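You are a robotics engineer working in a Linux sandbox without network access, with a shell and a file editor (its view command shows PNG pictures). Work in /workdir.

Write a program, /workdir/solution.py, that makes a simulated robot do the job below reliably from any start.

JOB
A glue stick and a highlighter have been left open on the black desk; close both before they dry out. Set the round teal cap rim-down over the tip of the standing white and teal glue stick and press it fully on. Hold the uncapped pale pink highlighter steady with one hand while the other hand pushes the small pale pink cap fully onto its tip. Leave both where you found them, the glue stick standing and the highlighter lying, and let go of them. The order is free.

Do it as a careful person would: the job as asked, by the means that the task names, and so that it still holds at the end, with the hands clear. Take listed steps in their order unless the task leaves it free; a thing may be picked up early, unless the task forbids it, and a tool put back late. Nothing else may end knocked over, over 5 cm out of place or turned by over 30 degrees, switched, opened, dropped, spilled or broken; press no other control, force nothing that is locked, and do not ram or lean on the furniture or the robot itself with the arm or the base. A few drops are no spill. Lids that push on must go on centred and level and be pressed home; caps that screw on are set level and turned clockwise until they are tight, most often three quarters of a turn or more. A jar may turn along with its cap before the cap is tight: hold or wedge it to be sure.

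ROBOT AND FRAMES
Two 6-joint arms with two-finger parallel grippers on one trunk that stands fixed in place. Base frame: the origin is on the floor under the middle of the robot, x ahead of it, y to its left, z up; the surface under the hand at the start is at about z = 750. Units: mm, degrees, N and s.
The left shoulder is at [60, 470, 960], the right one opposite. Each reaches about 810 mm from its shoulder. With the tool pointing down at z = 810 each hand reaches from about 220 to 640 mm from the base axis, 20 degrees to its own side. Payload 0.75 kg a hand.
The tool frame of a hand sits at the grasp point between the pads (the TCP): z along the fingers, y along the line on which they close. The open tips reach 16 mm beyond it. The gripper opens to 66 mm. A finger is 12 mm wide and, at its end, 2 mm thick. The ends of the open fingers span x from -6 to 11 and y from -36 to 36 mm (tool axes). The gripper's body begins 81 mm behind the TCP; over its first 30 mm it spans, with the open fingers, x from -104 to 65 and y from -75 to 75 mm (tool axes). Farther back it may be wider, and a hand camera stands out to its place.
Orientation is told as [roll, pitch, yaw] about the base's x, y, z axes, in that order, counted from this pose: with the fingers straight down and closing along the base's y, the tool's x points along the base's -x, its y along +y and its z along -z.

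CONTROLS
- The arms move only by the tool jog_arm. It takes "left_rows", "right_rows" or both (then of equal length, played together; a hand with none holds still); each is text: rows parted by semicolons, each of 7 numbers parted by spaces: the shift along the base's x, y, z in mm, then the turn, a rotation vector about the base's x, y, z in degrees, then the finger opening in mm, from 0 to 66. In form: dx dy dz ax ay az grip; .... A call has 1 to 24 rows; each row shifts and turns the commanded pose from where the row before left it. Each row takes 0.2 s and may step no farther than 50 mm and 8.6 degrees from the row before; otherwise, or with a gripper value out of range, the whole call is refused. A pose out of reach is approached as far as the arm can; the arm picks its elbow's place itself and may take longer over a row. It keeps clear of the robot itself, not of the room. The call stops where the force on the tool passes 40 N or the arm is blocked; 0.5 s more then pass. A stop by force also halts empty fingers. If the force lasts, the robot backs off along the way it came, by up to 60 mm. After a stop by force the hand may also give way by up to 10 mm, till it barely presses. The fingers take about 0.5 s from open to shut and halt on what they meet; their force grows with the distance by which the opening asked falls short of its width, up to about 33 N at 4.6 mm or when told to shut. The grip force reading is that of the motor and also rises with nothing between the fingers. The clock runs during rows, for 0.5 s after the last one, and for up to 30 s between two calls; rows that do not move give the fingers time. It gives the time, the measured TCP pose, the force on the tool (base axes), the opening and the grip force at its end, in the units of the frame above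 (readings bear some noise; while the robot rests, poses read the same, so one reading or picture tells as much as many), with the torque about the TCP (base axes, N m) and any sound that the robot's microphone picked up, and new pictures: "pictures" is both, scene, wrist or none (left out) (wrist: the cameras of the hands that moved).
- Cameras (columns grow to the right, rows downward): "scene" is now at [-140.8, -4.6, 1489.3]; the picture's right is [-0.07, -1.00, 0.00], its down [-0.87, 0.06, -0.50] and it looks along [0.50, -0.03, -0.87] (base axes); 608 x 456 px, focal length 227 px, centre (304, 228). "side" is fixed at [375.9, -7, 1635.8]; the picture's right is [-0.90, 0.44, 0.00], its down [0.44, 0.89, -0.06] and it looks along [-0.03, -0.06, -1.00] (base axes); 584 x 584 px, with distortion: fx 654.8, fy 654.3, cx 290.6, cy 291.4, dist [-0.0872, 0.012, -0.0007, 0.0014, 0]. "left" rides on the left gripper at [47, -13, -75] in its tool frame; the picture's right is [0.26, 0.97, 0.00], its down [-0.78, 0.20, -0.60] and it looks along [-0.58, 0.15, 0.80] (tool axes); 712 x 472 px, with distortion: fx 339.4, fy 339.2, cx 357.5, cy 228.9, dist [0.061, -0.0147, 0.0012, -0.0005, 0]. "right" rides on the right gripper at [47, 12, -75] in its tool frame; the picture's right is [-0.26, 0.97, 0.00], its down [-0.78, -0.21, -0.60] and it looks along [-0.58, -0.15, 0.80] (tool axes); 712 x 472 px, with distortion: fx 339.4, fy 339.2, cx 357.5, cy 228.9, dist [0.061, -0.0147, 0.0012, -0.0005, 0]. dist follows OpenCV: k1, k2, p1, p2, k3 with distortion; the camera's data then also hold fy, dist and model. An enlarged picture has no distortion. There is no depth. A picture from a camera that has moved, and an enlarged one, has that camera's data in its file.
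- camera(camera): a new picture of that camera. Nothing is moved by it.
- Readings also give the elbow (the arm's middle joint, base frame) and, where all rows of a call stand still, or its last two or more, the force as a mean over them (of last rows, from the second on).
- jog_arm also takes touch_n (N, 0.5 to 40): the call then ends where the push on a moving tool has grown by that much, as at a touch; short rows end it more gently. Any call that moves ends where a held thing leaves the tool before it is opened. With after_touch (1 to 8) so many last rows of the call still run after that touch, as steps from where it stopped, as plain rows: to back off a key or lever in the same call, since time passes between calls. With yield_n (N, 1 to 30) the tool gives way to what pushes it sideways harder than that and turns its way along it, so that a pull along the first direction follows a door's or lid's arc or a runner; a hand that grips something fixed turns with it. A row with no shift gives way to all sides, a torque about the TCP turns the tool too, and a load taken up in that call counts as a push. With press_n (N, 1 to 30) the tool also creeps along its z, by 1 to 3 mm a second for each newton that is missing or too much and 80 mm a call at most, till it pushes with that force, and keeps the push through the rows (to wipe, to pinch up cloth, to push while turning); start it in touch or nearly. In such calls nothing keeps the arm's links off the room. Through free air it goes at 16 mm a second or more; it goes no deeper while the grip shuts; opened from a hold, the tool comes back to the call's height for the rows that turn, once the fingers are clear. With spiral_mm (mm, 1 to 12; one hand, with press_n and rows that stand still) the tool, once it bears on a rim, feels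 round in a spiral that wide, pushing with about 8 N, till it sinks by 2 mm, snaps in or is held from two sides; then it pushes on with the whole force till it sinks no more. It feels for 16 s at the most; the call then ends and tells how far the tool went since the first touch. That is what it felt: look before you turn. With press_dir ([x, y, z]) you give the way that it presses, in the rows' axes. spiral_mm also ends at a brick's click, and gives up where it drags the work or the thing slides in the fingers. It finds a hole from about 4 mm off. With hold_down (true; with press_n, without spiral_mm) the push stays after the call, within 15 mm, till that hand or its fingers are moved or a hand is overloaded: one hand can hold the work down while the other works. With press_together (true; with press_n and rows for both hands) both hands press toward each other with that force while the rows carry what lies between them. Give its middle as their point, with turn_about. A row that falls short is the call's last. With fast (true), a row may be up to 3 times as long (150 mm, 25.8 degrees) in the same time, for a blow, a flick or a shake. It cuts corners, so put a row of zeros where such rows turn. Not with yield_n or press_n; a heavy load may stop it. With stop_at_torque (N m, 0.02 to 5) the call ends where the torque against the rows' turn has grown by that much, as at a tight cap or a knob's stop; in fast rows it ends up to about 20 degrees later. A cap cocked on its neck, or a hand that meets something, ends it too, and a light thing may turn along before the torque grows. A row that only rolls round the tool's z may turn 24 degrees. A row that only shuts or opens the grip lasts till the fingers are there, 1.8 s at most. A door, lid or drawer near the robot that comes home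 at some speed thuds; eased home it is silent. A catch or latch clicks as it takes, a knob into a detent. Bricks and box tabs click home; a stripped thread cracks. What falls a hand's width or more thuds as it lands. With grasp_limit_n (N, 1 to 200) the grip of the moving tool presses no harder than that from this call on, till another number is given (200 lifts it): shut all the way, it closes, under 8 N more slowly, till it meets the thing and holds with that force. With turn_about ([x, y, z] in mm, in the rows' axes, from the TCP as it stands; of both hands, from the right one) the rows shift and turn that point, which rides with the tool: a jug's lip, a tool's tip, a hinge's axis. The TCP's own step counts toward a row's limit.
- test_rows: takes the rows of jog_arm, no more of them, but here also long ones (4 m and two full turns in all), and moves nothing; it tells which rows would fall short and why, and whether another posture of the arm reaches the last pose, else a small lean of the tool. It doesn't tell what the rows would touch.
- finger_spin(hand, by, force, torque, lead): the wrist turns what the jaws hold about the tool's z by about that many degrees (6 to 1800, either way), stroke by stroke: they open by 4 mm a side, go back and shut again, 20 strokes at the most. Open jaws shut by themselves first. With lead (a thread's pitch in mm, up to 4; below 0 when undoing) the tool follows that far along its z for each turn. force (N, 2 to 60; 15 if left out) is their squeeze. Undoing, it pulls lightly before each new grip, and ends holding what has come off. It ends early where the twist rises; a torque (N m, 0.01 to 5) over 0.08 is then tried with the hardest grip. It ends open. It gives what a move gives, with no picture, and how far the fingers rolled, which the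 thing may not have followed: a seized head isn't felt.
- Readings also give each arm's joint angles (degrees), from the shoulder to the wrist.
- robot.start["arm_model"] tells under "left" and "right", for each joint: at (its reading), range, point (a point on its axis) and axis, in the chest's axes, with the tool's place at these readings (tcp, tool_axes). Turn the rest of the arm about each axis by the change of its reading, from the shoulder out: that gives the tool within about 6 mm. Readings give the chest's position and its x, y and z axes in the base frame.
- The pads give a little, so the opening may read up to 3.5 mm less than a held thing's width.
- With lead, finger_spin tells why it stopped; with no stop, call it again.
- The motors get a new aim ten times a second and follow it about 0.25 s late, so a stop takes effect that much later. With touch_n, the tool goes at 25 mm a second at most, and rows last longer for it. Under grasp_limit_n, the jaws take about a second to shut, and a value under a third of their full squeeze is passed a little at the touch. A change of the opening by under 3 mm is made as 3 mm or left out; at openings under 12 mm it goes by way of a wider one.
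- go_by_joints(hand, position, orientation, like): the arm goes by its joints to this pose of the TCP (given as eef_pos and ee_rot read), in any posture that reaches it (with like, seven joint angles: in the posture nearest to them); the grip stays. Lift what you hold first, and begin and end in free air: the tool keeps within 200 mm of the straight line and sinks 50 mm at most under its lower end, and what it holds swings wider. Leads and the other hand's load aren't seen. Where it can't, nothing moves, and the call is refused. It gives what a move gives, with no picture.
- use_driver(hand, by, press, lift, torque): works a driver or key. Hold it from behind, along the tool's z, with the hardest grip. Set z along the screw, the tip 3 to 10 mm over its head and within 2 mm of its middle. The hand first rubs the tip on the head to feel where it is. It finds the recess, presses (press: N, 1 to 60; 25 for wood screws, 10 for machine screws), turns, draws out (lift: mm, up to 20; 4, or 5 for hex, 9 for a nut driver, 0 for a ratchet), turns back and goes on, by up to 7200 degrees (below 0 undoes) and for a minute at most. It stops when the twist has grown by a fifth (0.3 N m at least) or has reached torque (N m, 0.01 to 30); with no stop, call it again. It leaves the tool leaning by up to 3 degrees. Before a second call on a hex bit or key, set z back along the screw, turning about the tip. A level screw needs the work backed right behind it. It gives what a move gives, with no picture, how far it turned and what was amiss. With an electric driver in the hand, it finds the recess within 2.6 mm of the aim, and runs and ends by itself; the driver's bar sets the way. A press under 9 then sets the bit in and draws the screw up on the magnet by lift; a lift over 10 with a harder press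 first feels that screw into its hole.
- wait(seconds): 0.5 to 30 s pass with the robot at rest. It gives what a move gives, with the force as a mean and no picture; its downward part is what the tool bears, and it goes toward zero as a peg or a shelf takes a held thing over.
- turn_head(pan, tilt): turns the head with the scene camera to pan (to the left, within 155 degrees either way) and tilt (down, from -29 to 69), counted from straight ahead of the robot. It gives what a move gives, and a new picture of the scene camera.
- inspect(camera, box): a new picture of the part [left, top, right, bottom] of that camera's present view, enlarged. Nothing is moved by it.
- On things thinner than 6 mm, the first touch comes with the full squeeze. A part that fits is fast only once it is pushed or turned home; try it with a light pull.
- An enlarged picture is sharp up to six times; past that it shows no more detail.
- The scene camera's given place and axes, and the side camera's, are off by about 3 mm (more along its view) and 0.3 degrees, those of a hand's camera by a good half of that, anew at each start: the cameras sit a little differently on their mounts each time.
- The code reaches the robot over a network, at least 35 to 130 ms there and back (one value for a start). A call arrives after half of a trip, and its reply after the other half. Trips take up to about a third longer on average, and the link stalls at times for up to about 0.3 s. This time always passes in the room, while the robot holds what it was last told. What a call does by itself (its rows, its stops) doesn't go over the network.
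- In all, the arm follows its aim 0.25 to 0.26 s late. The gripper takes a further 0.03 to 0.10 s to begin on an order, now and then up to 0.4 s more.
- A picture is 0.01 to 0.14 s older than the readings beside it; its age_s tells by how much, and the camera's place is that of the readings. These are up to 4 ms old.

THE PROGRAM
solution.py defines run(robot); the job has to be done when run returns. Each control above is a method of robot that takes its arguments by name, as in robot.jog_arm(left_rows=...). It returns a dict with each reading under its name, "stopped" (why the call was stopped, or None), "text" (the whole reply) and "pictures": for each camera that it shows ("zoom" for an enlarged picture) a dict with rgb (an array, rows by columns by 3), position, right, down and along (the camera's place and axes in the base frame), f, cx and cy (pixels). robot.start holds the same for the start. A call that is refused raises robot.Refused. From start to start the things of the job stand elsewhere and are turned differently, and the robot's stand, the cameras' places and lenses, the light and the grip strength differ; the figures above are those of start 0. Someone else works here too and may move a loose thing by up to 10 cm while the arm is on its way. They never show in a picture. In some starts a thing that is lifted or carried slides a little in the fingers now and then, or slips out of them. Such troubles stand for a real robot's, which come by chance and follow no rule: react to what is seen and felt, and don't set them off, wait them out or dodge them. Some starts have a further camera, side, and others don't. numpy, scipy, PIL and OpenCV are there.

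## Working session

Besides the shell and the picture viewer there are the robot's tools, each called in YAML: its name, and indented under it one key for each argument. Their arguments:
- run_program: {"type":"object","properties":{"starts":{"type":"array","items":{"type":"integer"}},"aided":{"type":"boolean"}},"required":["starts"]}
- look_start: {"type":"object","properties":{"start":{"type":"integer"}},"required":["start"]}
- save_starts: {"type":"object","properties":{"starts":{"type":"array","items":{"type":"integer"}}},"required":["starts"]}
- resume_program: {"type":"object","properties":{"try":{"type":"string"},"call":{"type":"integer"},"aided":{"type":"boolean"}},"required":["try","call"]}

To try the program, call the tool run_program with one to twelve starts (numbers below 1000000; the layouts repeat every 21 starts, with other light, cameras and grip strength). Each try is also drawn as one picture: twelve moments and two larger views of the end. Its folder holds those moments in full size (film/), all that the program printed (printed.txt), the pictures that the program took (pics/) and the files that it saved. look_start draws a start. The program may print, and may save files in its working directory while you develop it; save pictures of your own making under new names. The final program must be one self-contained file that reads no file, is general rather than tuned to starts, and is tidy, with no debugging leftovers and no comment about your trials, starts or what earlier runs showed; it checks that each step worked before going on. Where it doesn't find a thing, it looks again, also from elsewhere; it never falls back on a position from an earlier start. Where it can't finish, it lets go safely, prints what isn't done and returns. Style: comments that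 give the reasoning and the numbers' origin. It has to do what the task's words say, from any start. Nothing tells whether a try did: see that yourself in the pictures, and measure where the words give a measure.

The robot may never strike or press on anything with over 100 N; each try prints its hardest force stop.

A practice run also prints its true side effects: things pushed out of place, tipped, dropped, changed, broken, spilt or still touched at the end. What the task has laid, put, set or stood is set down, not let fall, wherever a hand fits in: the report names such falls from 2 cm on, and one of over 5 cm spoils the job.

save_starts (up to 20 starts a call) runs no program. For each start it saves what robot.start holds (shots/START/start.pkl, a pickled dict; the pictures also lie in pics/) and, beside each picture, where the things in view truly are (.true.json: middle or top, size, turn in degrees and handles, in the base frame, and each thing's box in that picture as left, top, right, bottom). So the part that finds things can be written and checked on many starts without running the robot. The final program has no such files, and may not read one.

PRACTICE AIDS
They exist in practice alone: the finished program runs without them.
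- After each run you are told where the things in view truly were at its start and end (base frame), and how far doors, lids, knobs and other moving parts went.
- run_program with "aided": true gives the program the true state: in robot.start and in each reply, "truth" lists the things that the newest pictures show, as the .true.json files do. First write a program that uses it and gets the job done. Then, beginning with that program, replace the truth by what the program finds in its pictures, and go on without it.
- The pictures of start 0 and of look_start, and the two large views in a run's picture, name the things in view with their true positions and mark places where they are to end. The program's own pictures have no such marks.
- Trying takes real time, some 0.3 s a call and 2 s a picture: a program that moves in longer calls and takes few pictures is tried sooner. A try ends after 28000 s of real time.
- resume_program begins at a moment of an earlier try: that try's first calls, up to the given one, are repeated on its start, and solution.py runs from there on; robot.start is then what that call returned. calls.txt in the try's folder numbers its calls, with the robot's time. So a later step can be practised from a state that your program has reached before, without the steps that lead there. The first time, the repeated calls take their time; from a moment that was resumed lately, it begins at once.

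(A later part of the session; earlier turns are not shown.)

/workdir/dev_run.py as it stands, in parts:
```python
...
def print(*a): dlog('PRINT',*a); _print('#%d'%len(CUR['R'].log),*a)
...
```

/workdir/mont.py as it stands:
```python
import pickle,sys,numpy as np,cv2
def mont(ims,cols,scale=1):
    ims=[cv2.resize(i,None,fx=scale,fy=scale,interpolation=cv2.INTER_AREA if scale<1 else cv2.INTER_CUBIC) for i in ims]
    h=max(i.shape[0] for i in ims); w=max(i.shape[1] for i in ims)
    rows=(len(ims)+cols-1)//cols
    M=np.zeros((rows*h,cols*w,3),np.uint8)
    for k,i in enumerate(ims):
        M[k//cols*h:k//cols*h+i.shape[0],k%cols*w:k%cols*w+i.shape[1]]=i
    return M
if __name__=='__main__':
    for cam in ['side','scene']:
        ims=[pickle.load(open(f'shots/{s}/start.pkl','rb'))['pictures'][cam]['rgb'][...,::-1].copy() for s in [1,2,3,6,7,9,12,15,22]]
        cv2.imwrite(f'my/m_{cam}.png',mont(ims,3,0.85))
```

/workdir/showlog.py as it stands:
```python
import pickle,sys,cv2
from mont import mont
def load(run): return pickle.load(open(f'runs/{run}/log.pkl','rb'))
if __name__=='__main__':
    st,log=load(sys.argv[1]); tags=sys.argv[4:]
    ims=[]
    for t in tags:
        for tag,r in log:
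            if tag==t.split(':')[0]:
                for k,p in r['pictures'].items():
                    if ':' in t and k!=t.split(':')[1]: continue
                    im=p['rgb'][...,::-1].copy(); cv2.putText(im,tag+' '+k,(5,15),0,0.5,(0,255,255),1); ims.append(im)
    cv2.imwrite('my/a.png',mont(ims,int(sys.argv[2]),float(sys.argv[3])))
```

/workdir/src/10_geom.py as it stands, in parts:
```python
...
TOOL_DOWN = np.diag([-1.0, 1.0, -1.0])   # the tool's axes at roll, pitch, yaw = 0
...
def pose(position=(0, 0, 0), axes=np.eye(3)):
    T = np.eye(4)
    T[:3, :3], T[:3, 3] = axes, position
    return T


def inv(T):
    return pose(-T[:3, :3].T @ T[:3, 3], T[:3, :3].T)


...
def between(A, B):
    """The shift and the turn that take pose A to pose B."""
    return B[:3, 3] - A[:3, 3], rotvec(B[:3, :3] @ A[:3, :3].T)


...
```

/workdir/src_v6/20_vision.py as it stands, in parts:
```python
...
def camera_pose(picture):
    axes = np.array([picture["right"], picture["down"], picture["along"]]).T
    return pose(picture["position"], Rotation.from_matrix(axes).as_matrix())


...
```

```bash
cd /workdir && cat > t41.py <<'E'
import pickle,glob,sys,numpy as np
from devlib import *
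np.set_printoptions(precision=1,suppress=True,linewidth=200)
def rd(r,h): return pose(r[h+'_eef_pos'],Rotation.from_euler('xyz',r[h+'_ee_rot'],degrees=True).as_matrix()@TOOL_DOWN)
for d in sorted(sum([glob.glob('runs/%s*'%a) for a in sys.argv[1:]],[])):
    st,log=pickle.load(open(d+'/log.pkl','rb')); s=d[5:]
    for h in ('left','right'):
        m0=inv(rd(st,h))@camera_pose(st['pictures'][h]); last=rd(st,h); M=[]
        for _,r in log:
            if r['call'][0]=='inspect' and r['call'][1]['camera']==h: M.append(np.r_[between(m0,inv(last)@camera_pose(r['pictures']['zoom']))])
            elif h+'_eef_pos' in r: last=rd(r,h)
        M=np.array(M); med=np.median(M,0)
        s+=' | %s m0%s off%s mad%.1f'%(h[0],m0[:3,3],med[:3],np.median(np.linalg.norm((M-med)[:,:3],axis=1)))
    print(s)
E
python3 t41.py 034 033
```

```text
033_start46 | l m0[ 47.7 -11.8 -74.9] off[ 0.5 -0.8 -0.7] mad0.3 | r m0[ 46.7  12.9 -75.1] off[ 0.3 -0.3 -0.2] mad0.6
033_start47 | l m0[ 46.6 -13.4 -74.9] off[-0.2  0.5  0.4] mad0.3 | r m0[ 47.5  12.2 -75.3] off[ 0.1  0.4 -0. ] mad0.5
033_start48 | l m0[ 47.2 -11.4 -75. ] off[ 0.9 -0.5 -0.3] mad0.5 | r m0[ 46.4  12.7 -75.5] off[ 0.8 -0.7  0.4] mad0.6
033_start49 | l m0[ 48.  -11.6 -75.1] off[ 0.4 -1.  -0.3] mad0.4 | r m0[ 46.7  12.7 -75.3] off[-0.1 -0.2  0.4] mad0.6
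033_start50 | l m0[ 46.  -12.9 -74.7] off[0.7 1.3 0.4] mad0.5 | r m0[ 47.2  11.7 -75.3] off[ 0.4  0.3 -0. ] mad0.7
033_start51 | l m0[ 47.7 -13.4 -74.8] off[-0.5 -0.2  0.1] mad0.4 | r m0[ 47.8  12.5 -75.1] off[-0.5  0.8 -0.2] mad0.4
033_start52 | l m0[ 46.7 -11.1 -74.6] off[ 1.4 -0.  -0.6] mad0.3 | r m0[ 46.3  12.5 -75. ] off[ 0.7 -0.7  0. ] mad0.4
033_start53 | l m0[ 47.8 -13.  -75.1] off[-0.  -0.5  0. ] mad0.4 | r m0[ 47.2  13.1 -75.3] off[-0.1 -0.   0.1] mad0.4
033_start54 | l m0[ 47.2 -13.5 -74.7] off[-0.5  0.5 -0. ] mad0.3 | r m0[ 47.6  12.3 -75.1] off[-0.1  0.5 -0.3] mad0.6
033_start55 | l m0[ 48.1 -11.6 -74.5] off[ 0.5 -1.  -1.3] mad0.3 | r m0[ 46.6  13.2 -75.3] off[-0.3 -0.4  0.7] mad0.8
033_start56 | l m0[ 47.3 -13.9 -74.7] off[-0.6  0.4  0.4] mad0.6 | r m0[ 48.   12.5 -75.1] off[-0.5  0.7  0.1] mad0.5
033_start57 | l m0[ 46.2 -12.2 -75. ] off[0.8 0.6 0.3] mad0.4 | r m0[ 46.9  12.1 -75.3] off[ 0.6 -0.1 -0.3] mad0.3
034_start50 | l m0[ 46.  -12.9 -74.7] off[0.7 1.2 0.4] mad0.5 | r m0[ 47.2  11.7 -75.3] off[ 0.1  0.3 -0.1] mad0.7
034_start58 | l m0[ 47.3 -13.8 -74.4] off[-0.5  0.3 -0. ] mad0.5 | r m0[ 48.   12.5 -75.2] off[-0.3  0.6 -0. ] mad0.4
034_start59 | l m0[ 47.7 -11.5 -74.8] off[ 0.7 -0.7 -0.6] mad0.3 | r m0[ 46.5  12.8 -75.2] off[ 0.1 -0.4  0. ] mad0.8
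034_start60 | l m0[ 46.7 -11.6 -75.1] off[ 1.1 -0.  -0. ] mad0.2 | r m0[ 46.4  12.4 -74.9] off[ 0.7 -0.6 -0.3] mad0.4
034_start61 | l m0[ 46.7 -13.9 -74.9] off[0.4 2.3 0.5] mad0.5 | r m0[ 47.6  11.9 -75. ] off[ 0.4  0.5 -0.5] mad0.3
034_start62 | l m0[ 46.9 -11.4 -75. ] off[ 1.1 -0.  -0.3] mad0.3 | r m0[ 46.2  12.5 -75.3] off[ 0.8 -0.5  0.4] mad0.3
```

```bash
cd /workdir && wc -l src/*.py && cat src/30_arm.py
```

```text
   84 src/10_geom.py
  322 src/20_vision.py
  188 src/30_arm.py
  219 src/40_world.py
  147 src/50_plan.py
  117 src/55_desk.py
  197 src/60_moves.py
   91 src/65_mate.py
  198 src/70_job.py
 1563 total


# ---------------------------------------------------------------- one arm

JOINTS = [0, 1, 3, 4, 5, 6]      # the readings list a seventh joint that these arms lack
ELBOW, WRIST_BEND = 2, 4
# How far each joint may truly stand from its reading, in degrees; the wrist is the loosest.
OFFSET_SPREAD = np.array([2.0, 1.5, 1.5, 4.0, 3.0, 4.0])
# Degrees by which a joint's aim must lead it before friction lets it follow (measured; taken a
# little short, so that a move falls short rather than overshoots).
PLAY = np.array([0.18, 1.1, 0.22, 0.12, 0.2, 0.08])
MOST_SAG = 22.0, 4.0      # mm and degrees: twice what a free hand comes to rest from its aim
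STIFFNESS = np.array([3.3, 3.3, 3.3, 0.9, 0.9, 0.6])      # N m a degree, from pressing on the desk
# The hand behind its fingers, measured in pictures of it: rail, two camera mounts and wrist.
HAND = [box((-24, 24), (-75, 75), (-112, -74)), box((20, 68), (-28, 28), (-112, -66)),
        box((-108, -20), (-25, 25), (-142, -90)), box((-35, 35), (-35, 35), (-235, -112))]


class Trouble(Exception):
    """Something is not as planned: the hands let go safely, and the step begins anew."""


def line(A, B, mm=30.0, degrees=6.0):
    """Poses after A along the straight way to B, at most so far apart."""
    shift, turn = between(A, B)
    n = int(max(1, np.ceil(np.linalg.norm(shift) / mm), np.ceil(np.linalg.norm(turn) / degrees)))
    return [nudge(A, shift * k / n, turn * k / n) for k in range(1, n + 1)]


def fingers(gap):
    """The corners of the two toed-in fingers in the tool's frame, measured in its pictures."""
    y = gap / 2
    one = np.vstack([box((-1, 7), (y, y + 2), (16,)), box((-6, 12), (y + 0.6, y + 6), (0,)),
                     box((-24, 30), (y + 6, y + 30), (-60,))])
    return [one, one * [1, -1, 1]]


class Arm:
    """An arm's kinematics and moves. Its joints truly stand `offset` from what the motors read."""

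    def __init__(self, robot, hand):
        self.robot, self.hand = robot, hand
        model, chest = robot.start["arm_model"][hand], np.array(robot.start["chest position"])
        self.rest, self.range, self.points, self.axes = (
            np.array(model[key], float)[JOINTS] for key in ("at", "range", "point", "axis"))
        self.points += chest
        self.shoulder = self.points[1]
        self.axes /= np.linalg.norm(self.axes, axis=1)[:, None]
        self.rest_pose = pose(model["tcp"] + chest, Rotation.from_matrix(np.transpose(model["tool_axes"])).as_matrix())
        self.offset, self.play = np.zeros(6), np.zeros(6)
        self.load, self.heard_snap = None, False
        self.failed_at = []      # postures to shun: what failed there may well fail there again
        self.read(robot.start)
        self.aim, self.opening = self.reading, 66.0
        self.sag = np.zeros((2, 3))      # the shift and turn from where the tool rests to its aim, play apart
        self.lens = robot.start["pictures"][hand]
        self.mount = inv(self.reading) @ camera_pose(self.lens)

    def forward(self, q):
        """The tool's pose, and its shift and turn for each degree of each joint."""
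        T, axes, points = np.eye(4), [], []
        for R, axis, point in zip(rot(self.axes * (q - self.rest)[:, None]), self.axes, self.points):
            axes.append(T[:3, :3] @ axis)
            points.append(apply(T, point))
            T = T @ pose(point - R @ point, R)
        T = T @ self.rest_pose
        return T, np.c_[np.radians(np.cross(axes, T[:3, 3] - points)), axes].T

    def solve(self, T, q):
        """The joint angles near q that come closest to a pose, and by how much they miss it."""
        weight = np.repeat([1.0, 3.0], 3)
        for _ in range(25):
            at, J = self.forward(q)
            miss, J = np.r_[between(at, T)] * weight, J * weight[:, None]
            step = np.linalg.solve(J.T @ J + 0.01 * np.eye(6), J.T @ miss)
            if abs(step).max() < 1e-3:
                break
            q = q + step * min(1, 25 / abs(step).max())
            q[ELBOW] = max(q[ELBOW], 5)
        return q, np.linalg.norm(miss)

    def leeway(self, q):
        """By how many degrees a posture is surely within the joints' ranges, and its elbow bent past 30."""
        return min((np.minimum(q - self.range[:, 0], self.range[:, 1] - q) - 3 * OFFSET_SPREAD).min(), q[ELBOW] - 30)

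    def postures(self, T):
        """The joint angles that reach a pose, with the wrist bent either way."""
        way = heading(T[:3, 3] - self.shoulder) * self.axes[0, 2]
        q, miss = self.solve(T, np.array([way, 35, 85, 0, 50 if T[2, 2] < -0.5 else -50, 0]))
        flipped = q * [1, 1, 1, 1, -1, 1] + [0, 0, 0, 180, 0, 180]
        return [(p + 180) % 360 - 180 for p in (q, flipped) if miss < 0.5]

    def way(self, a, b, count):
        """Postures from a to b: the tool goes straight, the wrist's joints evenly, so that they cannot whirl."""
        for q, point in zip(np.linspace(a, b, count), np.linspace(*(self.forward(p)[0][:3, 3] for p in (a, b)), count)):
            for _ in range(4):
                T, J = self.forward(q)
                q[:3] += np.clip(np.linalg.solve(J[:3, :3], point - T[:3, 3]), -15, 15)
            yield q

    @property
    def T(self):
        """Where the tool truly is, as far as is known."""
        return self.forward(self.q + self.offset)[0]

    def read(self, reply):
        def get(name):
            return np.array(reply[f"{self.hand}_{name}"], float)

        axes = Rotation.from_euler("xyz", get("ee_rot"), degrees=True).as_matrix() @ TOOL_DOWN
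        self.reading = pose(get("eef_pos"), axes)
        self.q = self.solve(self.reading, get("joint angles")[JOINTS])[0]
        self.gap, self.reply = float(get("finger_gap")), reply

    def check(self, reply):
        """Takes in the reply to a move, which must have run to its end with the load still held."""
        self.read(reply)
        self.heard_snap |= "snap" in str(reply.get("heard"))
        short = max(map(float, re.findall(r"short by ([\d.]+) mm", reply["text"])), default=0)
        stop = reply["stopped"] or (short > 10 and "its aim was out of reach")      # less passes for sag
        if stop:      # that takes the aim back to where the tool is
            self.aim, self.play, self.sag = self.reading, np.zeros(6), np.zeros((2, 3))
        if self.load and self.gap < self.load.shape.radius:
            lost, self.load = self.load, None
            lost.place, lost.holder, lost.dropped = None, None, True
            raise Trouble(f"the {lost.name} slipped out of the {self.hand} hand")
        if stop:
            raise Trouble(f"the {self.hand} arm was stopped: {stop}")

    def learn_sag(self):
        """Takes how far the tool rests from its aim for sag, but only so far: it may rest on something."""
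        sag = np.array(between(self.forward(self.q + self.play)[0], self.aim))
        self.sag = sag / np.maximum(1, np.linalg.norm(sag, axis=1) / MOST_SAG)[:, None]

    def jog(self, aims):
        """Plays rows through these aims."""
        aims = [T for A, B in zip([self.aim] + aims, aims) for T in line(A, B, 49, 8.4)]
        for k in range(0, len(aims), 24):
            rows = []
            for aim in aims[k:k + 24]:
                rows.append(" ".join(f"{v:.3f}" for v in np.r_[between(self.aim, aim) + (self.opening,)]))
                self.aim = aim
            self.check(self.robot.jog_arm(**{f"{self.hand}_rows": ";".join(rows)}))

    def follow(self, path, pushes=0):
        """Goes through true poses; each joint's aim leads by its play, and so as to push (N, at each pose)."""
        q, play, aims = self.q, self.play, []
        for T, push in zip(path, np.broadcast_to(pushes, (len(path), 3))):
            step = self.solve(T, q + self.offset)[0] - self.offset - q
            q, play = q + step, np.clip(play + 6 * step, -PLAY, PLAY)
            lead = np.degrees(push @ self.forward(q)[1][:3]) / 1000 / STIFFNESS
            aims.append(nudge(self.forward(q + play + lead)[0], *self.sag))
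        self.jog(aims)
        self.play = np.clip(play + q - self.q, -PLAY, PLAY)

    def go(self, T, within=3.0, mm=30.0, tries=4):
        """Moves straight through free air, and again till the tool is within so many mm."""
        for _ in range(tries):
            self.follow(line(self.T, T, mm))
            shift, turn = between(self.T, T)
            if np.linalg.norm(shift) > MOST_SAG[0] + 5:
                raise Trouble(f"the {self.hand} hand is held up on its way")
            self.learn_sag()
            # Height is the coarsest of an arm's moves, and matters least.
            if np.linalg.norm(np.r_[shift * [1, 1, 0.5], turn * 0.5]) < within:
                break

    def swing_to(self, goal):
        """Goes to these true joint angles along `way`, by the joints, some 35 degrees at a time."""
        start = self.q + self.offset
        for q in np.array(list(self.way(start, goal, 2 + int(abs(goal - start).max() / 35))))[1:] - self.offset:
            aim = nudge(self.forward(q)[0], *self.sag)
            angles = Rotation.from_matrix(aim[:3, :3] @ TOOL_DOWN).as_euler("xyz", degrees=True)
            try:
                reply = self.robot.go_by_joints(hand=self.hand, position=aim[:3, 3].tolist(),
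                                                orientation=angles.tolist(), like=np.insert(q, 2, 0).tolist())
            except self.robot.Refused:      # its search is not sure to find this posture: lead it there
                self.follow([self.forward(p + self.offset)[0] for p in np.linspace(self.q, q, 10)[1:]])
            else:
                self.aim, self.play = aim, np.clip(q - self.q, -PLAY, PLAY)
                self.check(reply)
        if abs(self.q + self.offset - goal).max() > 15:
            raise Trouble(f"the {self.hand} arm did not get where it was sent")
        self.learn_sag()

    def grip(self, opening):
        self.opening = opening
        self.jog([self.aim])
```

```bash
cd /workdir && cat src/40_world.py
```

```text
# ---------------------------------------------------------------- where hands and things truly are

DESK = 750.0
PLATE = box((-100, 150), (-600, 600), (870, 890))      # the arms' own base plate, measured in pictures
SLIP = np.array([4, 0.3, 4, 1, 3, 1])      # between the pads a thing can only slide, and turn about y


def carry(arm_to_point):
    """What a shift and turn at one point come to at another point of the same body."""
    A = np.eye(6)
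    A[:3, 3:] = np.radians(np.cross(np.eye(3), arm_to_point)).T
    return A


def both(R):
    return np.kron(np.eye(2), R)


class Thing:
    """A shape with its pose in the room, or, while a hand has it, in that hand's frame.

    `holds` are where along its axis it may be gripped, and `seat` where a cap's rim comes to sit on it.
    """

    def __init__(self, name, shape, holds, seat=None):
        self.name, self.shape, self.holds, self.seat = name, shape, holds, seat
        self.opening = 2 * shape.radius + 20
        self.slot, self.place, self.holder, self.taken = None, None, None, None
        self.dropped = False      # it slipped out, and has not been set down since
        self.fallen = False       # a cap that has fallen over, whose two ends may be mistaken

    @property
    def T(self):
        return self.holder.T @ self.place if self.holder else self.place

    def turned_over(self, T):
        return T @ pose(2 * self.shape.middle, rot([180, 0, 0]))


class World:
    """A Kalman filter on the arms' offsets, the head camera's error and the things' poses."""

    def __init__(self, robot):
        self.robot = robot
        self.arms = {hand: Arm(robot, hand) for hand in ("left", "right")}
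        slots = [slice(k, k + 6) for k in range(0, 42, 6)]
        self.slot = dict(zip(("left", "right", "scene"), slots))
        # Caps are held well above their rims; the highlighter, for its cap, just behind its shoulder.
        self.stick = Thing("glue stick", STICK, [45], STICK_SHOULDER)
        self.pen = Thing("highlighter", PEN, [-20, -60, -100], 0)
        self.teal_cap, self.pink_cap = Thing("teal cap", TEAL_CAP, [22]), Thing("pink cap", PINK_CAP, [24])
        self.things = [self.stick, self.pen, self.teal_cap, self.pink_cap]
        for thing, slot in zip(self.things, slots[3:]):
            thing.slot = slot
        self.P = np.diag(np.r_[OFFSET_SPREAD, OFFSET_SPREAD, 3, 3, 3, 0.3, 0.3, 0.3, np.ones(24)] ** 2)
        self.head_error, self.head_lens = np.zeros(6), robot.start["pictures"]["scene"]
        self.seen_at = {hand: arm.q for hand, arm in self.arms.items()}
        self.caps, self.view = {self.stick: self.teal_cap, self.pen: self.pink_cap}, None

    def put(self, thing, T, spread):
        """Starts anew on a thing's pose in the room."""
        thing.place, thing.holder = T, None
        self.P[thing.slot], self.P[:, thing.slot] = 0, 0
        self.loosen(thing, spread)

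    def loosen(self, thing, spread):
        self.P[thing.slot, thing.slot] += np.diag(np.square(spread, dtype=float))

    def doubt_arm(self, arm):
        slot = self.slot[arm.hand]
        self.P[slot, slot] += np.diag(OFFSET_SPREAD ** 2)

    def change_frame(self, thing, holder):
        """Hands a thing over from the room to a hand, or back (holder None)."""
        arm, T = holder or thing.holder, thing.T
        self.drift(arm)
        F = np.eye(42)
        F[thing.slot] = self.thing_rows(thing)
        if holder:
            F[thing.slot] = both(arm.T[:3, :3].T) @ (F[thing.slot] - self.camera_rows(arm.hand, T[:3, 3]))
        self.P = F @ self.P @ F.T
        thing.place, thing.holder = inv(arm.T) @ T if holder else T, holder
        arm.load = thing if holder else None

    def drift(self, arm):
        """Posture and slack change the offsets a little with every move."""
        moved = abs(arm.q - self.seen_at[arm.hand])
        spread = OFFSET_SPREAD * min(moved.max() / 120, 0.8) + np.minimum(0.3 * moved, 0.08) + 0.02
        slot = self.slot[arm.hand]
        self.P[slot, slot] += np.diag(spread ** 2)
        self.seen_at[arm.hand] = arm.q

    def camera(self, name):
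        if name == "scene":
            return nudge(camera_pose(self.head_lens), self.head_error[:3], self.head_error[3:])
        return self.arms[name].T @ self.arms[name].mount

    def camera_rows(self, name, point):
        """How the filter's errors move a point that rides with a camera."""
        rows = np.zeros((6, 42))
        if name == "scene":
            T, J = self.camera(name), np.eye(6)
        else:
            T, J = self.arms[name].forward(self.arms[name].q + self.arms[name].offset)
        rows[:, self.slot[name]] = carry(point - T[:3, 3]) @ J
        return rows

    def thing_rows(self, thing):
        """How the filter's errors move a thing."""
        rows = self.camera_rows(thing.holder.hand, thing.T[:3, 3]) if thing.holder else np.zeros((6, 42))
        rows[:, thing.slot] = both(thing.holder.T[:3, :3]) if thing.holder else np.eye(6)
        return rows

    def update(self, H, miss, noise, gate):
        """Takes in a measurement, unless it lies more than `gate` standard deviations off."""
        S = H @ self.P @ H.T + noise
        if miss @ np.linalg.solve(S, miss) > gate ** 2:
            return False
        gain = self.P @ H.T @ np.linalg.inv(S)
        self.P -= gain @ S @ gain.T
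        self.P = (self.P + self.P.T) / 2
        x = gain @ miss
        self.head_error += x[self.slot["scene"]]
        for hand, arm in self.arms.items():
            arm.offset = arm.offset + x[self.slot[hand]]
        for thing in self.things:
            if thing.place is not None:
                thing.place = nudge(thing.place, *x[thing.slot].reshape(2, 3))
        return True

    def doubt(self, name, thing):
        """How uncertain a thing's middle and its turn are as seen from a camera: mm, degrees."""
        middle = apply(thing.T, thing.shape.middle)
        H = carry(middle - thing.T[:3, 3]) @ self.thing_rows(thing) - self.camera_rows(name, middle)
        S = H @ self.P @ H.T
        across = np.eye(3) - np.outer(thing.T[:3, 2], thing.T[:3, 2]) * thing.shape.is_round
        return np.sqrt([np.linalg.eigvalsh(M)[-1] for M in (S[:3, :3], across @ S[3:, 3:] @ across)])

    def picture(self, name, points, margin):
        """An enlarged picture of these points of the room, with a margin in mm."""
        lens = self.head_lens if name == "scene" else self.arms[name].lens
        size = np.array(lens["rgb"].shape[1::-1])
        p = apply(inv(self.camera(name)), points)
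        depth = np.maximum(p[:, 2:], 30)
        u = np.clip(p[:, :2] / depth, -1.3, 1.3)
        u *= 1 + lens.get("dist", [0])[0] * (u ** 2).sum(1, keepdims=True)
        u, room = u * lens["f"] + [lens["cx"], lens["cy"]], margin / depth * lens["f"]
        low, high = np.clip((u - room).min(0), 0, size), np.clip((u + room).max(0), 0, size)
        half = size * np.clip(((high - low) / size).max(), 1 / 6, 1) / 2     # sharp up to six times
        middle = np.clip((low + high) / 2, half, size - half)
        corners = [int(v) for v in np.r_[middle - half, middle + half]]
        view = View(self.robot.inspect(camera=name, box=corners)["pictures"]["zoom"])
        if name != "scene":      # the arm may have crept since its last reading
            arm = self.arms[name]
            arm.q = arm.solve(view.T @ inv(arm.mount), arm.q)[0]
        return view

    def solids(self, name, thing):
        """What may hide a thing from a camera: the hands, the other things, the base plate."""
        to_camera = inv(self.camera(name))
        bodies = [apply(arm.T, finger) for arm in self.arms.values() for finger in fingers(arm.gap + 1)]
        bodies += [apply(arm.T, piece) for arm in self.arms.values() if arm.hand != name for piece in HAND]
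        bodies += [apply(other.T, corners) for other in self.things if other is not thing and other.place is not None
                   for _, corners in other.shape.parts]
        return [ConvexHull(apply(to_camera, corners)).equations for corners in bodies + [PLATE]]

    def fit(self, name, view, thing):
        """Looks for a thing in a picture, about where it is expected. Returns the fit, and what `take_in` needs."""
        camera = self.camera(name)
        guess = inv(camera) @ thing.T
        H = both(camera[:3, :3].T) @ (self.thing_rows(thing) - self.camera_rows(name, thing.T[:3, 3]))
        return locate(view, thing.shape, guess, H @ self.P @ H.T, self.solids(name, thing)), guess, H

    def fit_at(self, name, view, thing, place):
        """The fit that comes of expecting a thing at another place."""
        was, thing.place = thing.place, place
        fit = self.fit(name, view, thing)[0]
        thing.place = was
        return fit

    def take_in(self, fit, guess, H):
        miss = np.r_[between(guess, fit.C)]
        # Beyond the fit's own scatter: 0.4 % of the distance from the shapes' sizes, and a part
        # of the miss, since the filter takes turns to be small.
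        extra = np.repeat([0.1, 0.3] + 0.04 * np.linalg.norm(miss.reshape(2, 3), axis=1), 3)
        noise = fit.cov + np.diag(extra ** 2)
        noise[:3, :3] += np.outer(fit.C[:3, 3], fit.C[:3, 3]) * 0.004 ** 2
        return self.update(H, miss + fit.rest, noise, gate=6)

    def measure(self, name, view, thing, least):
        """Takes in where a picture shows a thing, if at least this share of its outline is found."""
        fit, *rest = self.fit(name, view, thing)
        if fit.share >= max(least, 0.7 if thing.holder else 0) and self.take_in(fit, *rest):
            return True
        if not thing.holder:
            return False
        # It may have slid in the fingers, a little or a lot. But their shade, too, spoils an outline:
        # another place has to fit clearly better.
        before, bar = self.P.copy(), max(0.6, fit.share + 0.15 if fit.share < 0.7 else 0)
        for spread in (SLIP, SLIP * [1, 1, 1, 1, 5, 1]):
            self.loosen(thing, spread)
            slid = self.fit(name, view, thing)
            if slid[0].share >= bar and self.take_in(*slid):
                return True
        self.P = before
        return fit.share >= least and self.take_in(fit, *rest)

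    def look(self, name, things, points=None, least=0.45):
        """One picture of some things (or of given points on them); returns those that were found."""
        latest = max((arm.reply for arm in self.arms.values()), key=lambda reply: reply["clock"])
        for arm in self.arms.values():
            arm.read(latest)
            self.drift(arm)
        if points is None:
            points = np.vstack([apply(thing.T, thing.shape.bounds) for thing in things])
        self.view = self.picture(name, points, 5 + 2.5 * max(self.doubt(name, thing)[0] for thing in things))
        return [thing for thing in things if self.measure(name, self.view, thing, least)]
```

```bash
cd /workdir && cat src/65_mate.py
```

```text
# ---------------------------------------------------------------- putting a cap on

class Mating:
    """A hand that has a cap near its base. Heights are those of the cap's rim over its seat."""

    def __init__(self, world, arm, base, seat):
        self.world, self.arm, self.cap, self.base, self.seat = world, arm, arm.load, base, seat
        self.tip = base.shape.z1 - base.seat

    @property
    def rim(self):
        return apply(inv(self.base.T), self.cap.T[:3, 3]) - self.seat[:3, 3]

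    def aim(self, height, back=0.0, aside=(0, 0, 0)):
        return over(self.base.T, nudge(self.seat, aside), self.cap.place, height, back)

    def look(self, *more_cameras):
        """Looks where the rim is from its seat. A touch may have moved the base a little."""
        cap, base = self.cap, self.base
        top = apply(base.T @ self.seat, box((-9, 9), (-9, 9), (-25, self.tip)))
        near = np.vstack([apply(cap.T, cap.shape.bounds), top])
        self.world.loosen(base, [0.2, 0.2, 0.1, 0.15, 0.15, 0.1])
        if base not in self.world.look(self.arm.hand, [cap, base], near):
            self.world.sight(self.arm, base)
        for camera in more_cameras:
            self.world.look(camera, [cap, base], near)
        return self.rim

    def feel_on(self):
        """Lowers the cap in small steps to its seat. Where it catches, it is lifted and aimed anew."""
        arm, base = self.arm, self.base
        for height, back in ((25, 75), (18, 25)):      # from aside the cap does not yet hide the tip
            self.world.loosen(self.cap, SLIP / 5)
            arm.go(self.aim(self.tip + height, back), 3, 15)
            self.world.sight(arm, base, back > 50)
        height, arm.heard_snap = self.tip + 5, False
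        for peck in range(25):
            # The fit is some 0.7 mm wide. If the cap keeps catching, the pictures are off by more
            # than that: try round about, in a widening spiral.
            aside = rot(UP * 137 * peck) @ [0.35 * np.sqrt(max(0, peck - 5)), 0, 0]
            for _ in range(4):
                arm.go(self.aim(height + 4, aside=aside), 0.7, 8, tries=2)
                at = self.look(*[base.holder.hand] if base.holder else [])
                if np.linalg.norm((at - aside)[:2]) < 1:
                    break
            sag, axis, heights = arm.sag, base.T[:3, 2], [np.inf, np.inf, np.inf, at[2]]
            # Friction alone may hold the arm for two steps; but if the base leans, the cap has caught.
            while heights[-1] > 3 and heights[-4] - heights[-1] > 2 and not arm.heard_snap:
                arm.go(self.aim(max(heights[-1] - 4, 0), aside=aside), tries=1)
                heights.append(self.look()[2])
                if angle(axis, base.T[:3, 2]) > 1.5 + max(heights[-2] - heights[-1], 0) / 2:
                    break
            height, arm.sag = heights[-1], sag      # what held the hand back meanwhile was no sag
            if height <= 3 or arm.heard_snap:
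                return True
            arm.follow([nudge(arm.T, 5 * base.T[:3, 2])])
        return False

    def push(self, T, newtons):
        """Pushes for a second, and eases off to 3 N in the same call: a snap between two calls goes unheard."""
        self.arm.follow([T] * 6, np.outer([newtons] * 5 + [3], -self.base.T[:3, 2]))

    def press(self):
        """Presses ever harder till the cap snaps. From about 18 N on it slides in a weak grip."""
        for newtons in (5, 9, 13, 17, 21):
            if not self.arm.heard_snap:
                if self.look()[2] < -6:
                    raise Trouble(f"the {self.cap.name} is beside its seat")
                self.push(self.aim(0), newtons)
        self.arm.follow([nudge(self.arm.T, -3 * UP)])      # no strain sideways, and the base stays on the desk

    def press_top(self):
        """With the cap let go, presses on its top with shut fingertips, aiming anew for each press."""
        arm, base, R = self.arm, self.base, self.arm.T[:3, :3]
        tip = min(fingers(0)[0] * [1, 0, 1] @ R.T, key=lambda corner: corner[2])

        def aim(height):
            return pose(apply(base.T, UP * (base.shape.z1 + height)) - tip, R)

        self.world.sight(arm, base)
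        arm.grip(0)
        for newtons in (5, 11, 17):      # these read some 8 N higher, and such caps take 25 N at the most
            if not arm.heard_snap:
                for height in (18, 10, 6):
                    arm.go(aim(height), 1, 10)
                    self.world.look(arm.hand, [base])
                self.push(aim(0), newtons)
        arm.go(aim(25), mm=10, tries=2)
        arm.grip(self.cap.opening)
```

```bash
cd /workdir && cat src/70_job.py src/60_moves.py
```

```text
# ---------------------------------------------------------------- the job

# Degrees between the fingers and a thing's axis. Under 25 the arms fall short of a standing cap;
# over 60 the hand's camera sees too little of what is under the cap.
CAP_LEANS = (25, 33, 41, 50, 60)
PEN_LEANS = (90, 82, 98)
TRIES = 12


class Job(Hands):
    def __init__(self, robot):
        super().__init__(robot)
        self.closed = set()

    def need(self, *things):
        for thing in things:
            if thing.place is None:
                raise Trouble(f"the {thing.name} is nowhere to be seen")

    def cap_on(self, arm, base, seats=None):
        """Brings the cap in this hand over its base, feels it on and presses it home."""
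        cap = arm.load
        others = self.others(cap, base, arm=arm)
        seat, = self.bring(arm, lambda: [best_mate(arm, cap, cap.place, base, base.T, others, seats)],
                           f"bring the {cap.name} to the {base.name}")
        mating = Mating(self, arm, base, seat)
        if not mating.feel_on():
            arm.failed_at.append(arm.q)
            if cap.fallen:      # the likeliest reason: this is its closed end
                cap.place = cap.turned_over(cap.place)
                cap.taken = *map(cap.turned_over, cap.taken[:2]), cap.taken[2]
            raise Trouble(f"the {cap.name} does not go onto the {base.name}")
        mating.press()
        self.closed.add(base)
        base.shape = CLOSED_STICK if base is self.stick else CLOSED_PEN
        self.let_go(arm)
        cap.place = None
        try:
            if not arm.heard_snap:      # it takes more force than the grip holds, or it went home unheard
                mating.press_top()
        finally:
            if not arm.heard_snap:
                print(f"Perhaps not done: the {cap.name} was pressed onto the {base.name}, but no snap was heard.")

    def take(self, thing, grips):
        """Plans the best of these (onward cost, arm, grasp), or returns None, having first made that easier."""
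        grips, others = best_few(grips, 8), self.others(thing)
        grips = [(more - grips[0][0], arm, G) for more, arm, G in grips]
        plans = [(more + cost, arm, thing, *way) for more, arm, G in grips
                 for cost, *way in [best_pick(arm, thing, thing.T, G, others)]]
        if not (plans and self.ease(thing, min(plan[0] for plan in plans), grips)):
            return cheapest(plans, f"take the {thing.name}")

    def close_glue(self):
        cap, stick = self.teal_cap, self.stick
        self.need(cap, stick)
        if stick.T[2, 2] < 0.9:
            raise Trouble("the glue stick has to stand first")
        grasps, others = [grasp(cap.holds[0], lean) for lean in CAP_LEANS], self.others(cap, stick)
        pick = self.take(cap, [(best_mate(arm, cap, inv(G), stick, stick.T, others)[0], arm, G)
                               for arm in self.arms.values() for G in grasps])
        if pick:
            self.pick(*pick)
            self.cap_on(cap.holder, stick)

    def stand_plans(self, holder, capper, pen_place, cap_place):
        """Ways to hold the highlighter upright on the desk, with the cap coming at it from the side."""
        pen, cap = self.pen, self.pink_cap
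        others, bulk = self.others(pen, cap, arm=holder), Bulk(12, pen.shape, pen_place)
        facing = heading(inv(pen_place)[:3, 2])      # the fingers' direction in the highlighter's frame
        stands = []
        for (extra, spot), turn in itertools.product(self.bare_spots(), (0, -20, 20)):
            T = resting(pen.shape, 0, heading(spot - holder.shoulder) + turn - facing, spot)
            goal = T @ inv(pen_place)
            cost, q = rate(holder, nudge(goal, 40 * UP), goal, bulk, others)
            # At the stand the hand is not guided by sight, so it wants the full room.
            stands.append((cost + extra + (max(0, SAFE + 15 - bulk.room(goal, others)) / 10) ** 2, q, T))
        across = [spin for spin in spins(cap.shape)
                  if abs(np.cos(np.radians(heading((spin @ inv(cap_place))[:3, 2]) - facing))) < 0.7]
        others, hand = self.others(pen, cap), Bulk(12).skin(inv(pen_place))
        return [(cost + best_mate(capper, cap, cap_place, pen, T, np.vstack([others, apply(T, hand)]), across)[0],
                 q, T, across) for cost, q, T in best_few(stands, 25)]

    def close_highlighter(self):
        cap, pen = self.pink_cap, self.pen
        self.need(cap, pen)
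        # The highlighter, taken from above, is the harder to reach: its place settles which hand does what.
        grasps, others = [grasp(pen.holds[0], lean) for lean in PEN_LEANS], self.others(pen, cap)
        holder, = cheapest([(best_pick(arm, pen, self.home[pen], G, others)[0], arm)
                            for arm in self.arms.values() for G in grasps], "take the highlighter")
        capper, = set(self.arms.values()) - {holder}
        picks = [best_pick(holder, pen, pen.T, G, others) for G in grasps]
        if self.ease(pen, min(pick[0] for pick in picks), [(0, holder, grasps[0])]):
            return
        way = cheapest(picks, "take the highlighter")
        grasps = [grasp(cap.holds[0], lean) for lean in CAP_LEANS]
        pick = self.take(cap, [(plan[0], capper, G) for G in grasps
                               for plan in best_few(self.stand_plans(holder, capper, inv(way[0]), inv(G)), 1)])
        if not pick:
            return
        self.pick(*pick)
        self.stand_by(capper)
        self.pick(holder, pen, *way)
        T, across = self.bring(holder, lambda: self.stand_plans(holder, capper, pen.place, cap.place),
                               "stand the highlighter up")
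        self.look("scene", [pen])
        self.lower(holder, T)
        self.cap_on(capper, pen, across)
        self.park(capper)
        self.put_back(holder)

    def astray(self, thing):
        """Whether a thing has fallen, or is not well within 5 cm and 30 degrees of where it was found."""
        if thing.place is None or thing not in self.home:
            return False
        home = self.home[thing]
        return (thing.dropped or np.linalg.norm(apply(thing.T - home, thing.shape.middle)) > 32
                or angle(thing.T[:3, 2], home[:3, 2]) > 20)

    def loose(self):
        """The things that ought to be on the desk."""
        return [thing for thing in self.things if not thing.holder and thing not in map(self.caps.get, self.closed)]

    def recover(self):
        """Lets go safely: the hands put back what they hold, the highlighter first, and stand aside."""
        for attempt in range(4):
            try:
                for arm in self.arms.values():
                    if not arm.load and arm.opening == 0:
                        arm.grip(45)
                    if not arm.load:
                        self.park(arm)
                    elif self.pen.holder not in (None, arm):
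                        (self.stand_by if attempt < 2 else self.park)(arm)
                for arm in sorted(self.arms.values(), key=lambda arm: arm.load is not self.pen):
                    if arm.load:      # what has fallen may lie where this is to go
                        self.survey([thing for thing in self.loose() if thing.place is None])
                        self.put_back(arm)
                        self.park(arm)
                return True
            except Trouble as trouble:
                print(f"While letting go: {trouble}.")
        for arm in self.arms.values():      # the last resort: straight down, as it hangs
            with contextlib.suppress(Trouble):
                if arm.load:
                    T = arm.load.T
                    self.lower(arm, nudge(T, UP * (DESK - apply(T, arm.load.shape.bounds)[:, 2].min())))
                    self.let_go(arm)
        return not any(arm.load for arm in self.arms.values())

    def faults(self):
        """What is still to do, each with the step that does it."""
        stick, pen = self.stick, self.pen
        checks = [(self.astray(stick), "the glue stick does not stand in its place", lambda: self.bring_home(stick)),
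                  (stick not in self.closed, "the glue stick is not closed", self.close_glue),
                  (pen not in self.closed, "the highlighter is not closed", self.close_highlighter),
                  (self.astray(pen), "the highlighter does not lie in its place", lambda: self.bring_home(pen))]
        checks += [(thing.place is None, f"the closed {thing.name} is not to be seen", lambda: None)
                   for thing in self.closed]
        return {fault: step for holds, fault, step in checks if holds}

    def look_round(self):
        """Surveys the desk with the hands aside, and from other places too while something is missing."""
        things, self.overview = self.loose(), None
        for place in PARKING:
            for arm in self.arms.values():
                self.park(arm, place)
            self.survey(things)
            things = [thing for thing in things if thing.place is None]
            if not things:
                break
        for arm in self.arms.values():
            self.park(arm)

    def work(self):
        """Looks at the desk, does the first step that is open, and looks again."""
        tried = []
        for _ in range(4 * TRIES):
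            try:
                self.look_round()
                # A step that keeps failing gives way to the next, which may clear its path.
                fault = min(self.faults(), key=lambda fault: tried.count(fault) // 4, default=None)
                if fault is None or tried.count(fault) >= TRIES:
                    break
                tried.append(fault)
                self.faults()[fault]()
            except Trouble as trouble:
                print(f"Beginning anew: {trouble}.")
                if not self.recover():
                    break
        for fault in self.faults():
            print(f"Not done: {fault}.")


def run(robot):
    Job(robot).work()


# ---------------------------------------------------------------- taking and setting down

# The first leaves the head's camera a free view of the desk; from the others the hands' see more of it.
PARKING = (300, 330, 1000), (400, 200, 980), (260, 150, 980)
HARD = 9.0      # the cost of an arm with its elbow at 35 degrees, or of a hand with 6 mm of room


class Hands(Desk):
    """The moves that the job is made of."""

    def others(self, *leave_out, arm=None):
        """Points on what a hand must keep clear of: the things, and the hand that is not `arm`."""
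        points = [skin(thing.shape, thing.T) for thing in self.things
                  if thing.place is not None and thing not in leave_out]
        points += [Bulk(other.gap).skin(other.T) for other in self.arms.values() if arm not in (None, other)]
        return np.vstack(points + [np.zeros((0, 3))])

    def travel(self, arm, q):
        """Goes to a posture by the joints, no higher than it takes to clear everything."""
        bulk, others = Bulk(arm.gap), self.others(arm.load, arm=arm)
        if arm.load:      # should it slide, it swings between the pads
            bulk = Bulk(arm.gap, arm.load.shape, *(pose(axes=rot([0, k, 0])) @ arm.load.place for k in (-20, 0, 20)))

        def raised(p):
            above = (arm.solve(nudge(arm.forward(p)[0], mm * UP), p) for mm in range(20, 260, 20))
            return [p] + [higher for higher, miss in above if miss < 0.5 and arm.leeway(higher) > 0]

        starts, ends = raised(arm.q + arm.offset), raised(q)
        for i, j in sorted(itertools.product(range(len(starts)), range(len(ends))), key=np.linalg.norm):
            way = arm.way(starts[i], ends[j], 20)
            if all(bulk.room(arm.forward(p)[0], others, working=False) > SAFE for p in way):
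                break
        if i:
            arm.go(arm.forward(starts[i])[0], 15, 15, tries=2)
        arm.swing_to(ends[j])

    def approach(self, arm, q):
        """Travels to where a piece of work begins, and sees that nothing was moved meanwhile."""
        self.travel(arm, q)
        self.watch()

    def bring(self, arm, plan, what):
        """Carries the load to the posture that `plan` gives, and returns the rest of that plan.

        If the load has turned in the fingers on the way, it plans again.
        """
        for _ in range(4):
            q, *rest = cheapest(plan(), what)
            axis = arm.load.place[:3, 2]
            self.approach(arm, q)
            self.loosen(arm.load, SLIP / 5)
            self.look(arm.hand, [arm.load])
            if angle(axis, arm.load.place[:3, 2]) < 6:
                break
        return rest

    def park(self, arm, place=PARKING[0]):
        """Takes a hand up and aside, with its camera turned toward the middle of the desk."""
        side = np.sign(arm.shoulder[1])
        T = pose(np.multiply(place, [1, side, 1]), leaning(-30 * side, 10))
        if np.linalg.norm(np.r_[between(arm.T, T)]) > 50:
            self.travel(arm, min(arm.postures(T), key=lambda q: strain(arm, q)))

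    def stand_by(self, arm):
        """Holds a cap low over bare desk, far from the highlighter. If it slips, it is not lost."""
        cap, work = arm.load, self.home[self.pen][:3, 3] * [1, 1, 0]
        targets = [(extra + max(0, 350 - np.linalg.norm(spot - work)) / 8,
                    resting(cap.shape, tilt, heading(spot - arm.shoulder), spot) @ spin)
                   for extra, spot in self.bare_spots() for tilt in (0, 60, 90) for spin in spins(cap.shape)]
        q, _ = cheapest([best_set_down(arm, cap, cap.place, targets, self.others(cap))], "stand by")
        self.travel(arm, q)
        arm.go(arm.forward(q)[0], 15, 15, tries=1)

    def sight(self, arm, thing, anew=False):
        """Finds a thing with a hand's camera. After a long way the arm may be farther off than thought."""
        for _ in range(2):
            if thing in self.look(arm.hand, [arm.load, thing] if arm.load else [thing]):
                return
            if anew:
                self.doubt_arm(arm)
        arm.failed_at.append(arm.q)
        raise Trouble(f"the {thing.name} is not where it was")

    def pick(self, arm, thing, G, q, far):
        """Comes in along the fingers' line, looking at every half of the way, and takes hold."""
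        arm.grip(thing.opening)
        self.approach(arm, q)
        for back in np.geomspace(far, 28, 3 + (far > 130)):
            arm.go(backed(thing.T @ G, back), 5 if back == far else 1.5)
            self.sight(arm, thing, back == far)
        for _ in range(2):
            arm.go(thing.T @ G, 1.2, 6, tries=3)
            self.look(arm.hand, [thing])
            if np.linalg.norm(between(arm.T, thing.T @ G)[0]) < 2.5:
                break
        arm.grip(0)
        if not -4.5 < arm.gap - 2 * thing.shape.radius < 1:      # the pads give by up to 3.5 mm
            raise Trouble(f"the {arm.hand} hand missed the {thing.name}")
        self.change_frame(thing, arm)
        thing.taken = thing.T, thing.place, arm.offset
        self.loosen(thing, [0.5, 2, 0.7, 2, 1, 2])      # closing fingers centre and square it
        self.look(arm.hand, [thing])

    def lower(self, arm, T):
        """Brings the load to pose T on the desk, whose height shows when the hand stops following."""
        goal = T @ inv(arm.load.place)
        arm.go(nudge(goal, 20 * UP), 2, 15)
        for height in range(15, -30, -5):
            before = arm.T[2, 3]
            arm.follow([nudge(goal, height * UP)])
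            # Friction alone holds a hand up to 7 mm over its aim.
            if arm.T[2, 3] > max(goal[2, 3] + height + 8, before - 2):
                break
        arm.follow([nudge(goal, (arm.T[2, 3] - goal[2, 3] - 3) * UP)])

    def let_go(self, arm):
        """Opens the fingers and draws them back the way they point."""
        thing = arm.load
        self.change_frame(thing, None)
        thing.dropped = False
        arm.grip(thing.opening)
        arm.go(backed(arm.T, 50), mm=10, tries=1)

    def set_down(self, arm, targets):
        """Sets the load down at the best of the (cost, pose) that `targets()` gives."""
        thing = arm.load
        T, = self.bring(arm, lambda: [best_set_down(arm, thing, thing.place, targets(), self.others(thing))],
                        f"set the {thing.name} down")
        there, place, offset = thing.taken
        if np.linalg.norm(np.r_[between(there @ inv(place), T @ inv(thing.place))]) < 60:
            arm.offset = offset      # the arm stands much as it did when it took the thing
        self.lower(arm, T)
        self.let_go(arm)

    def put_back(self, arm):
        """Sets the load down where it belongs, else where it was taken from, else on any bare spot.

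        If it has swung too far for that, the hand goes where it would have gone: the desk then rights it.
        """
        thing = arm.load
        T, place, _ = thing.taken
        goals = nearby(thing.shape, T)
        if thing in self.caps and thing in self.home:
            goals = spun(thing.shape, nearby(thing.shape, self.home[thing])) + [(cost + 20, T) for cost, T in goals]
        anywhere = spun(thing.shape, [(50 + cost, T) for cost, T in self.places(thing, [90])])
        self.set_down(arm, lambda: goals + [(cost + 15, T @ inv(place) @ thing.place) for cost, T in goals] + anywhere)

    def places(self, thing, tilts):
        """(cost, pose) for a thing at rest on the bare desk, with any heading."""
        return [(cost, resting(thing.shape, tilt, k, spot)) for cost, spot in self.bare_spots() for tilt in tilts
                for k in (range(0, 360, 30) if tilt else [0] if thing.shape.is_round else [0, 30, 60])]

    def grips(self, thing):
        """Every (arm, grasp) by which a thing may be moved."""
        return [(arm, grasp(hold, sign * lean)) for arm in self.arms.values() for hold in thing.holds
                for sign in (1, -1) for lean in range(30, 151, 15)]

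    def best_move(self, thing, targets):
        """The best way to move a thing to one of these (cost, pose) targets: cost, and what `move` takes."""
        targets, others = spun(thing.shape, best_few(targets, 100)), self.others(thing)
        best = (np.inf,)
        for cost, *way, arm in best_few([(*best_pick(arm, thing, thing.T, G, others), arm)
                                         for arm, G in self.grips(thing)], 30):
            cost += best_set_down(arm, thing, inv(way[0]), targets, others, best[0] - cost)[0]
            best = min(best, (cost, arm, thing, way, targets), key=lambda plan: plan[0])
        return best

    def move(self, arm, thing, way, targets):
        self.pick(arm, thing, *way)
        self.set_down(arm, lambda: targets)

    def ease(self, thing, cost, grips):
        """Moves a thing whose next step costs much to where one of these (cost, arm, grasp) takes it well."""
        if cost < HARD:
            return False
        if thing in self.caps.values() and thing.T[2, 2] < -0.5:
            targets = self.places(thing, [120])      # no wrist turns a cap over: lay it past its tipping point
        else:
            others, places = self.others(thing), self.places(thing, [90])
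            if thing is not self.pen:      # the others are handier standing
                places = self.places(thing, [0]) + [(extra + 3, T) for extra, T in places]
            targets = [(extra + min(more + best_pick(arm, thing, T, G, others)[0] for more, arm, G in grips), T)
                       for extra, T in best_few(places, 360)]
        better, *move = self.best_move(thing, targets)
        if better + 2 < cost:
            self.move(*move)
        return better + 2 < cost

    def bring_home(self, thing):
        """Moves a thing back to where it was found, in two goes if no one grasp serves both places."""
        home, others = self.home[thing], self.others(thing)
        plan = self.best_move(thing, nearby(thing.shape, home))
        grips = best_few([(best_pick(arm, thing, home, G, others)[0], arm, G) for arm, G in self.grips(thing)], 4)
        if not (grips and self.ease(thing, plan[0], grips)):
            self.move(*cheapest([plan], f"bring the {thing.name} back"))
```

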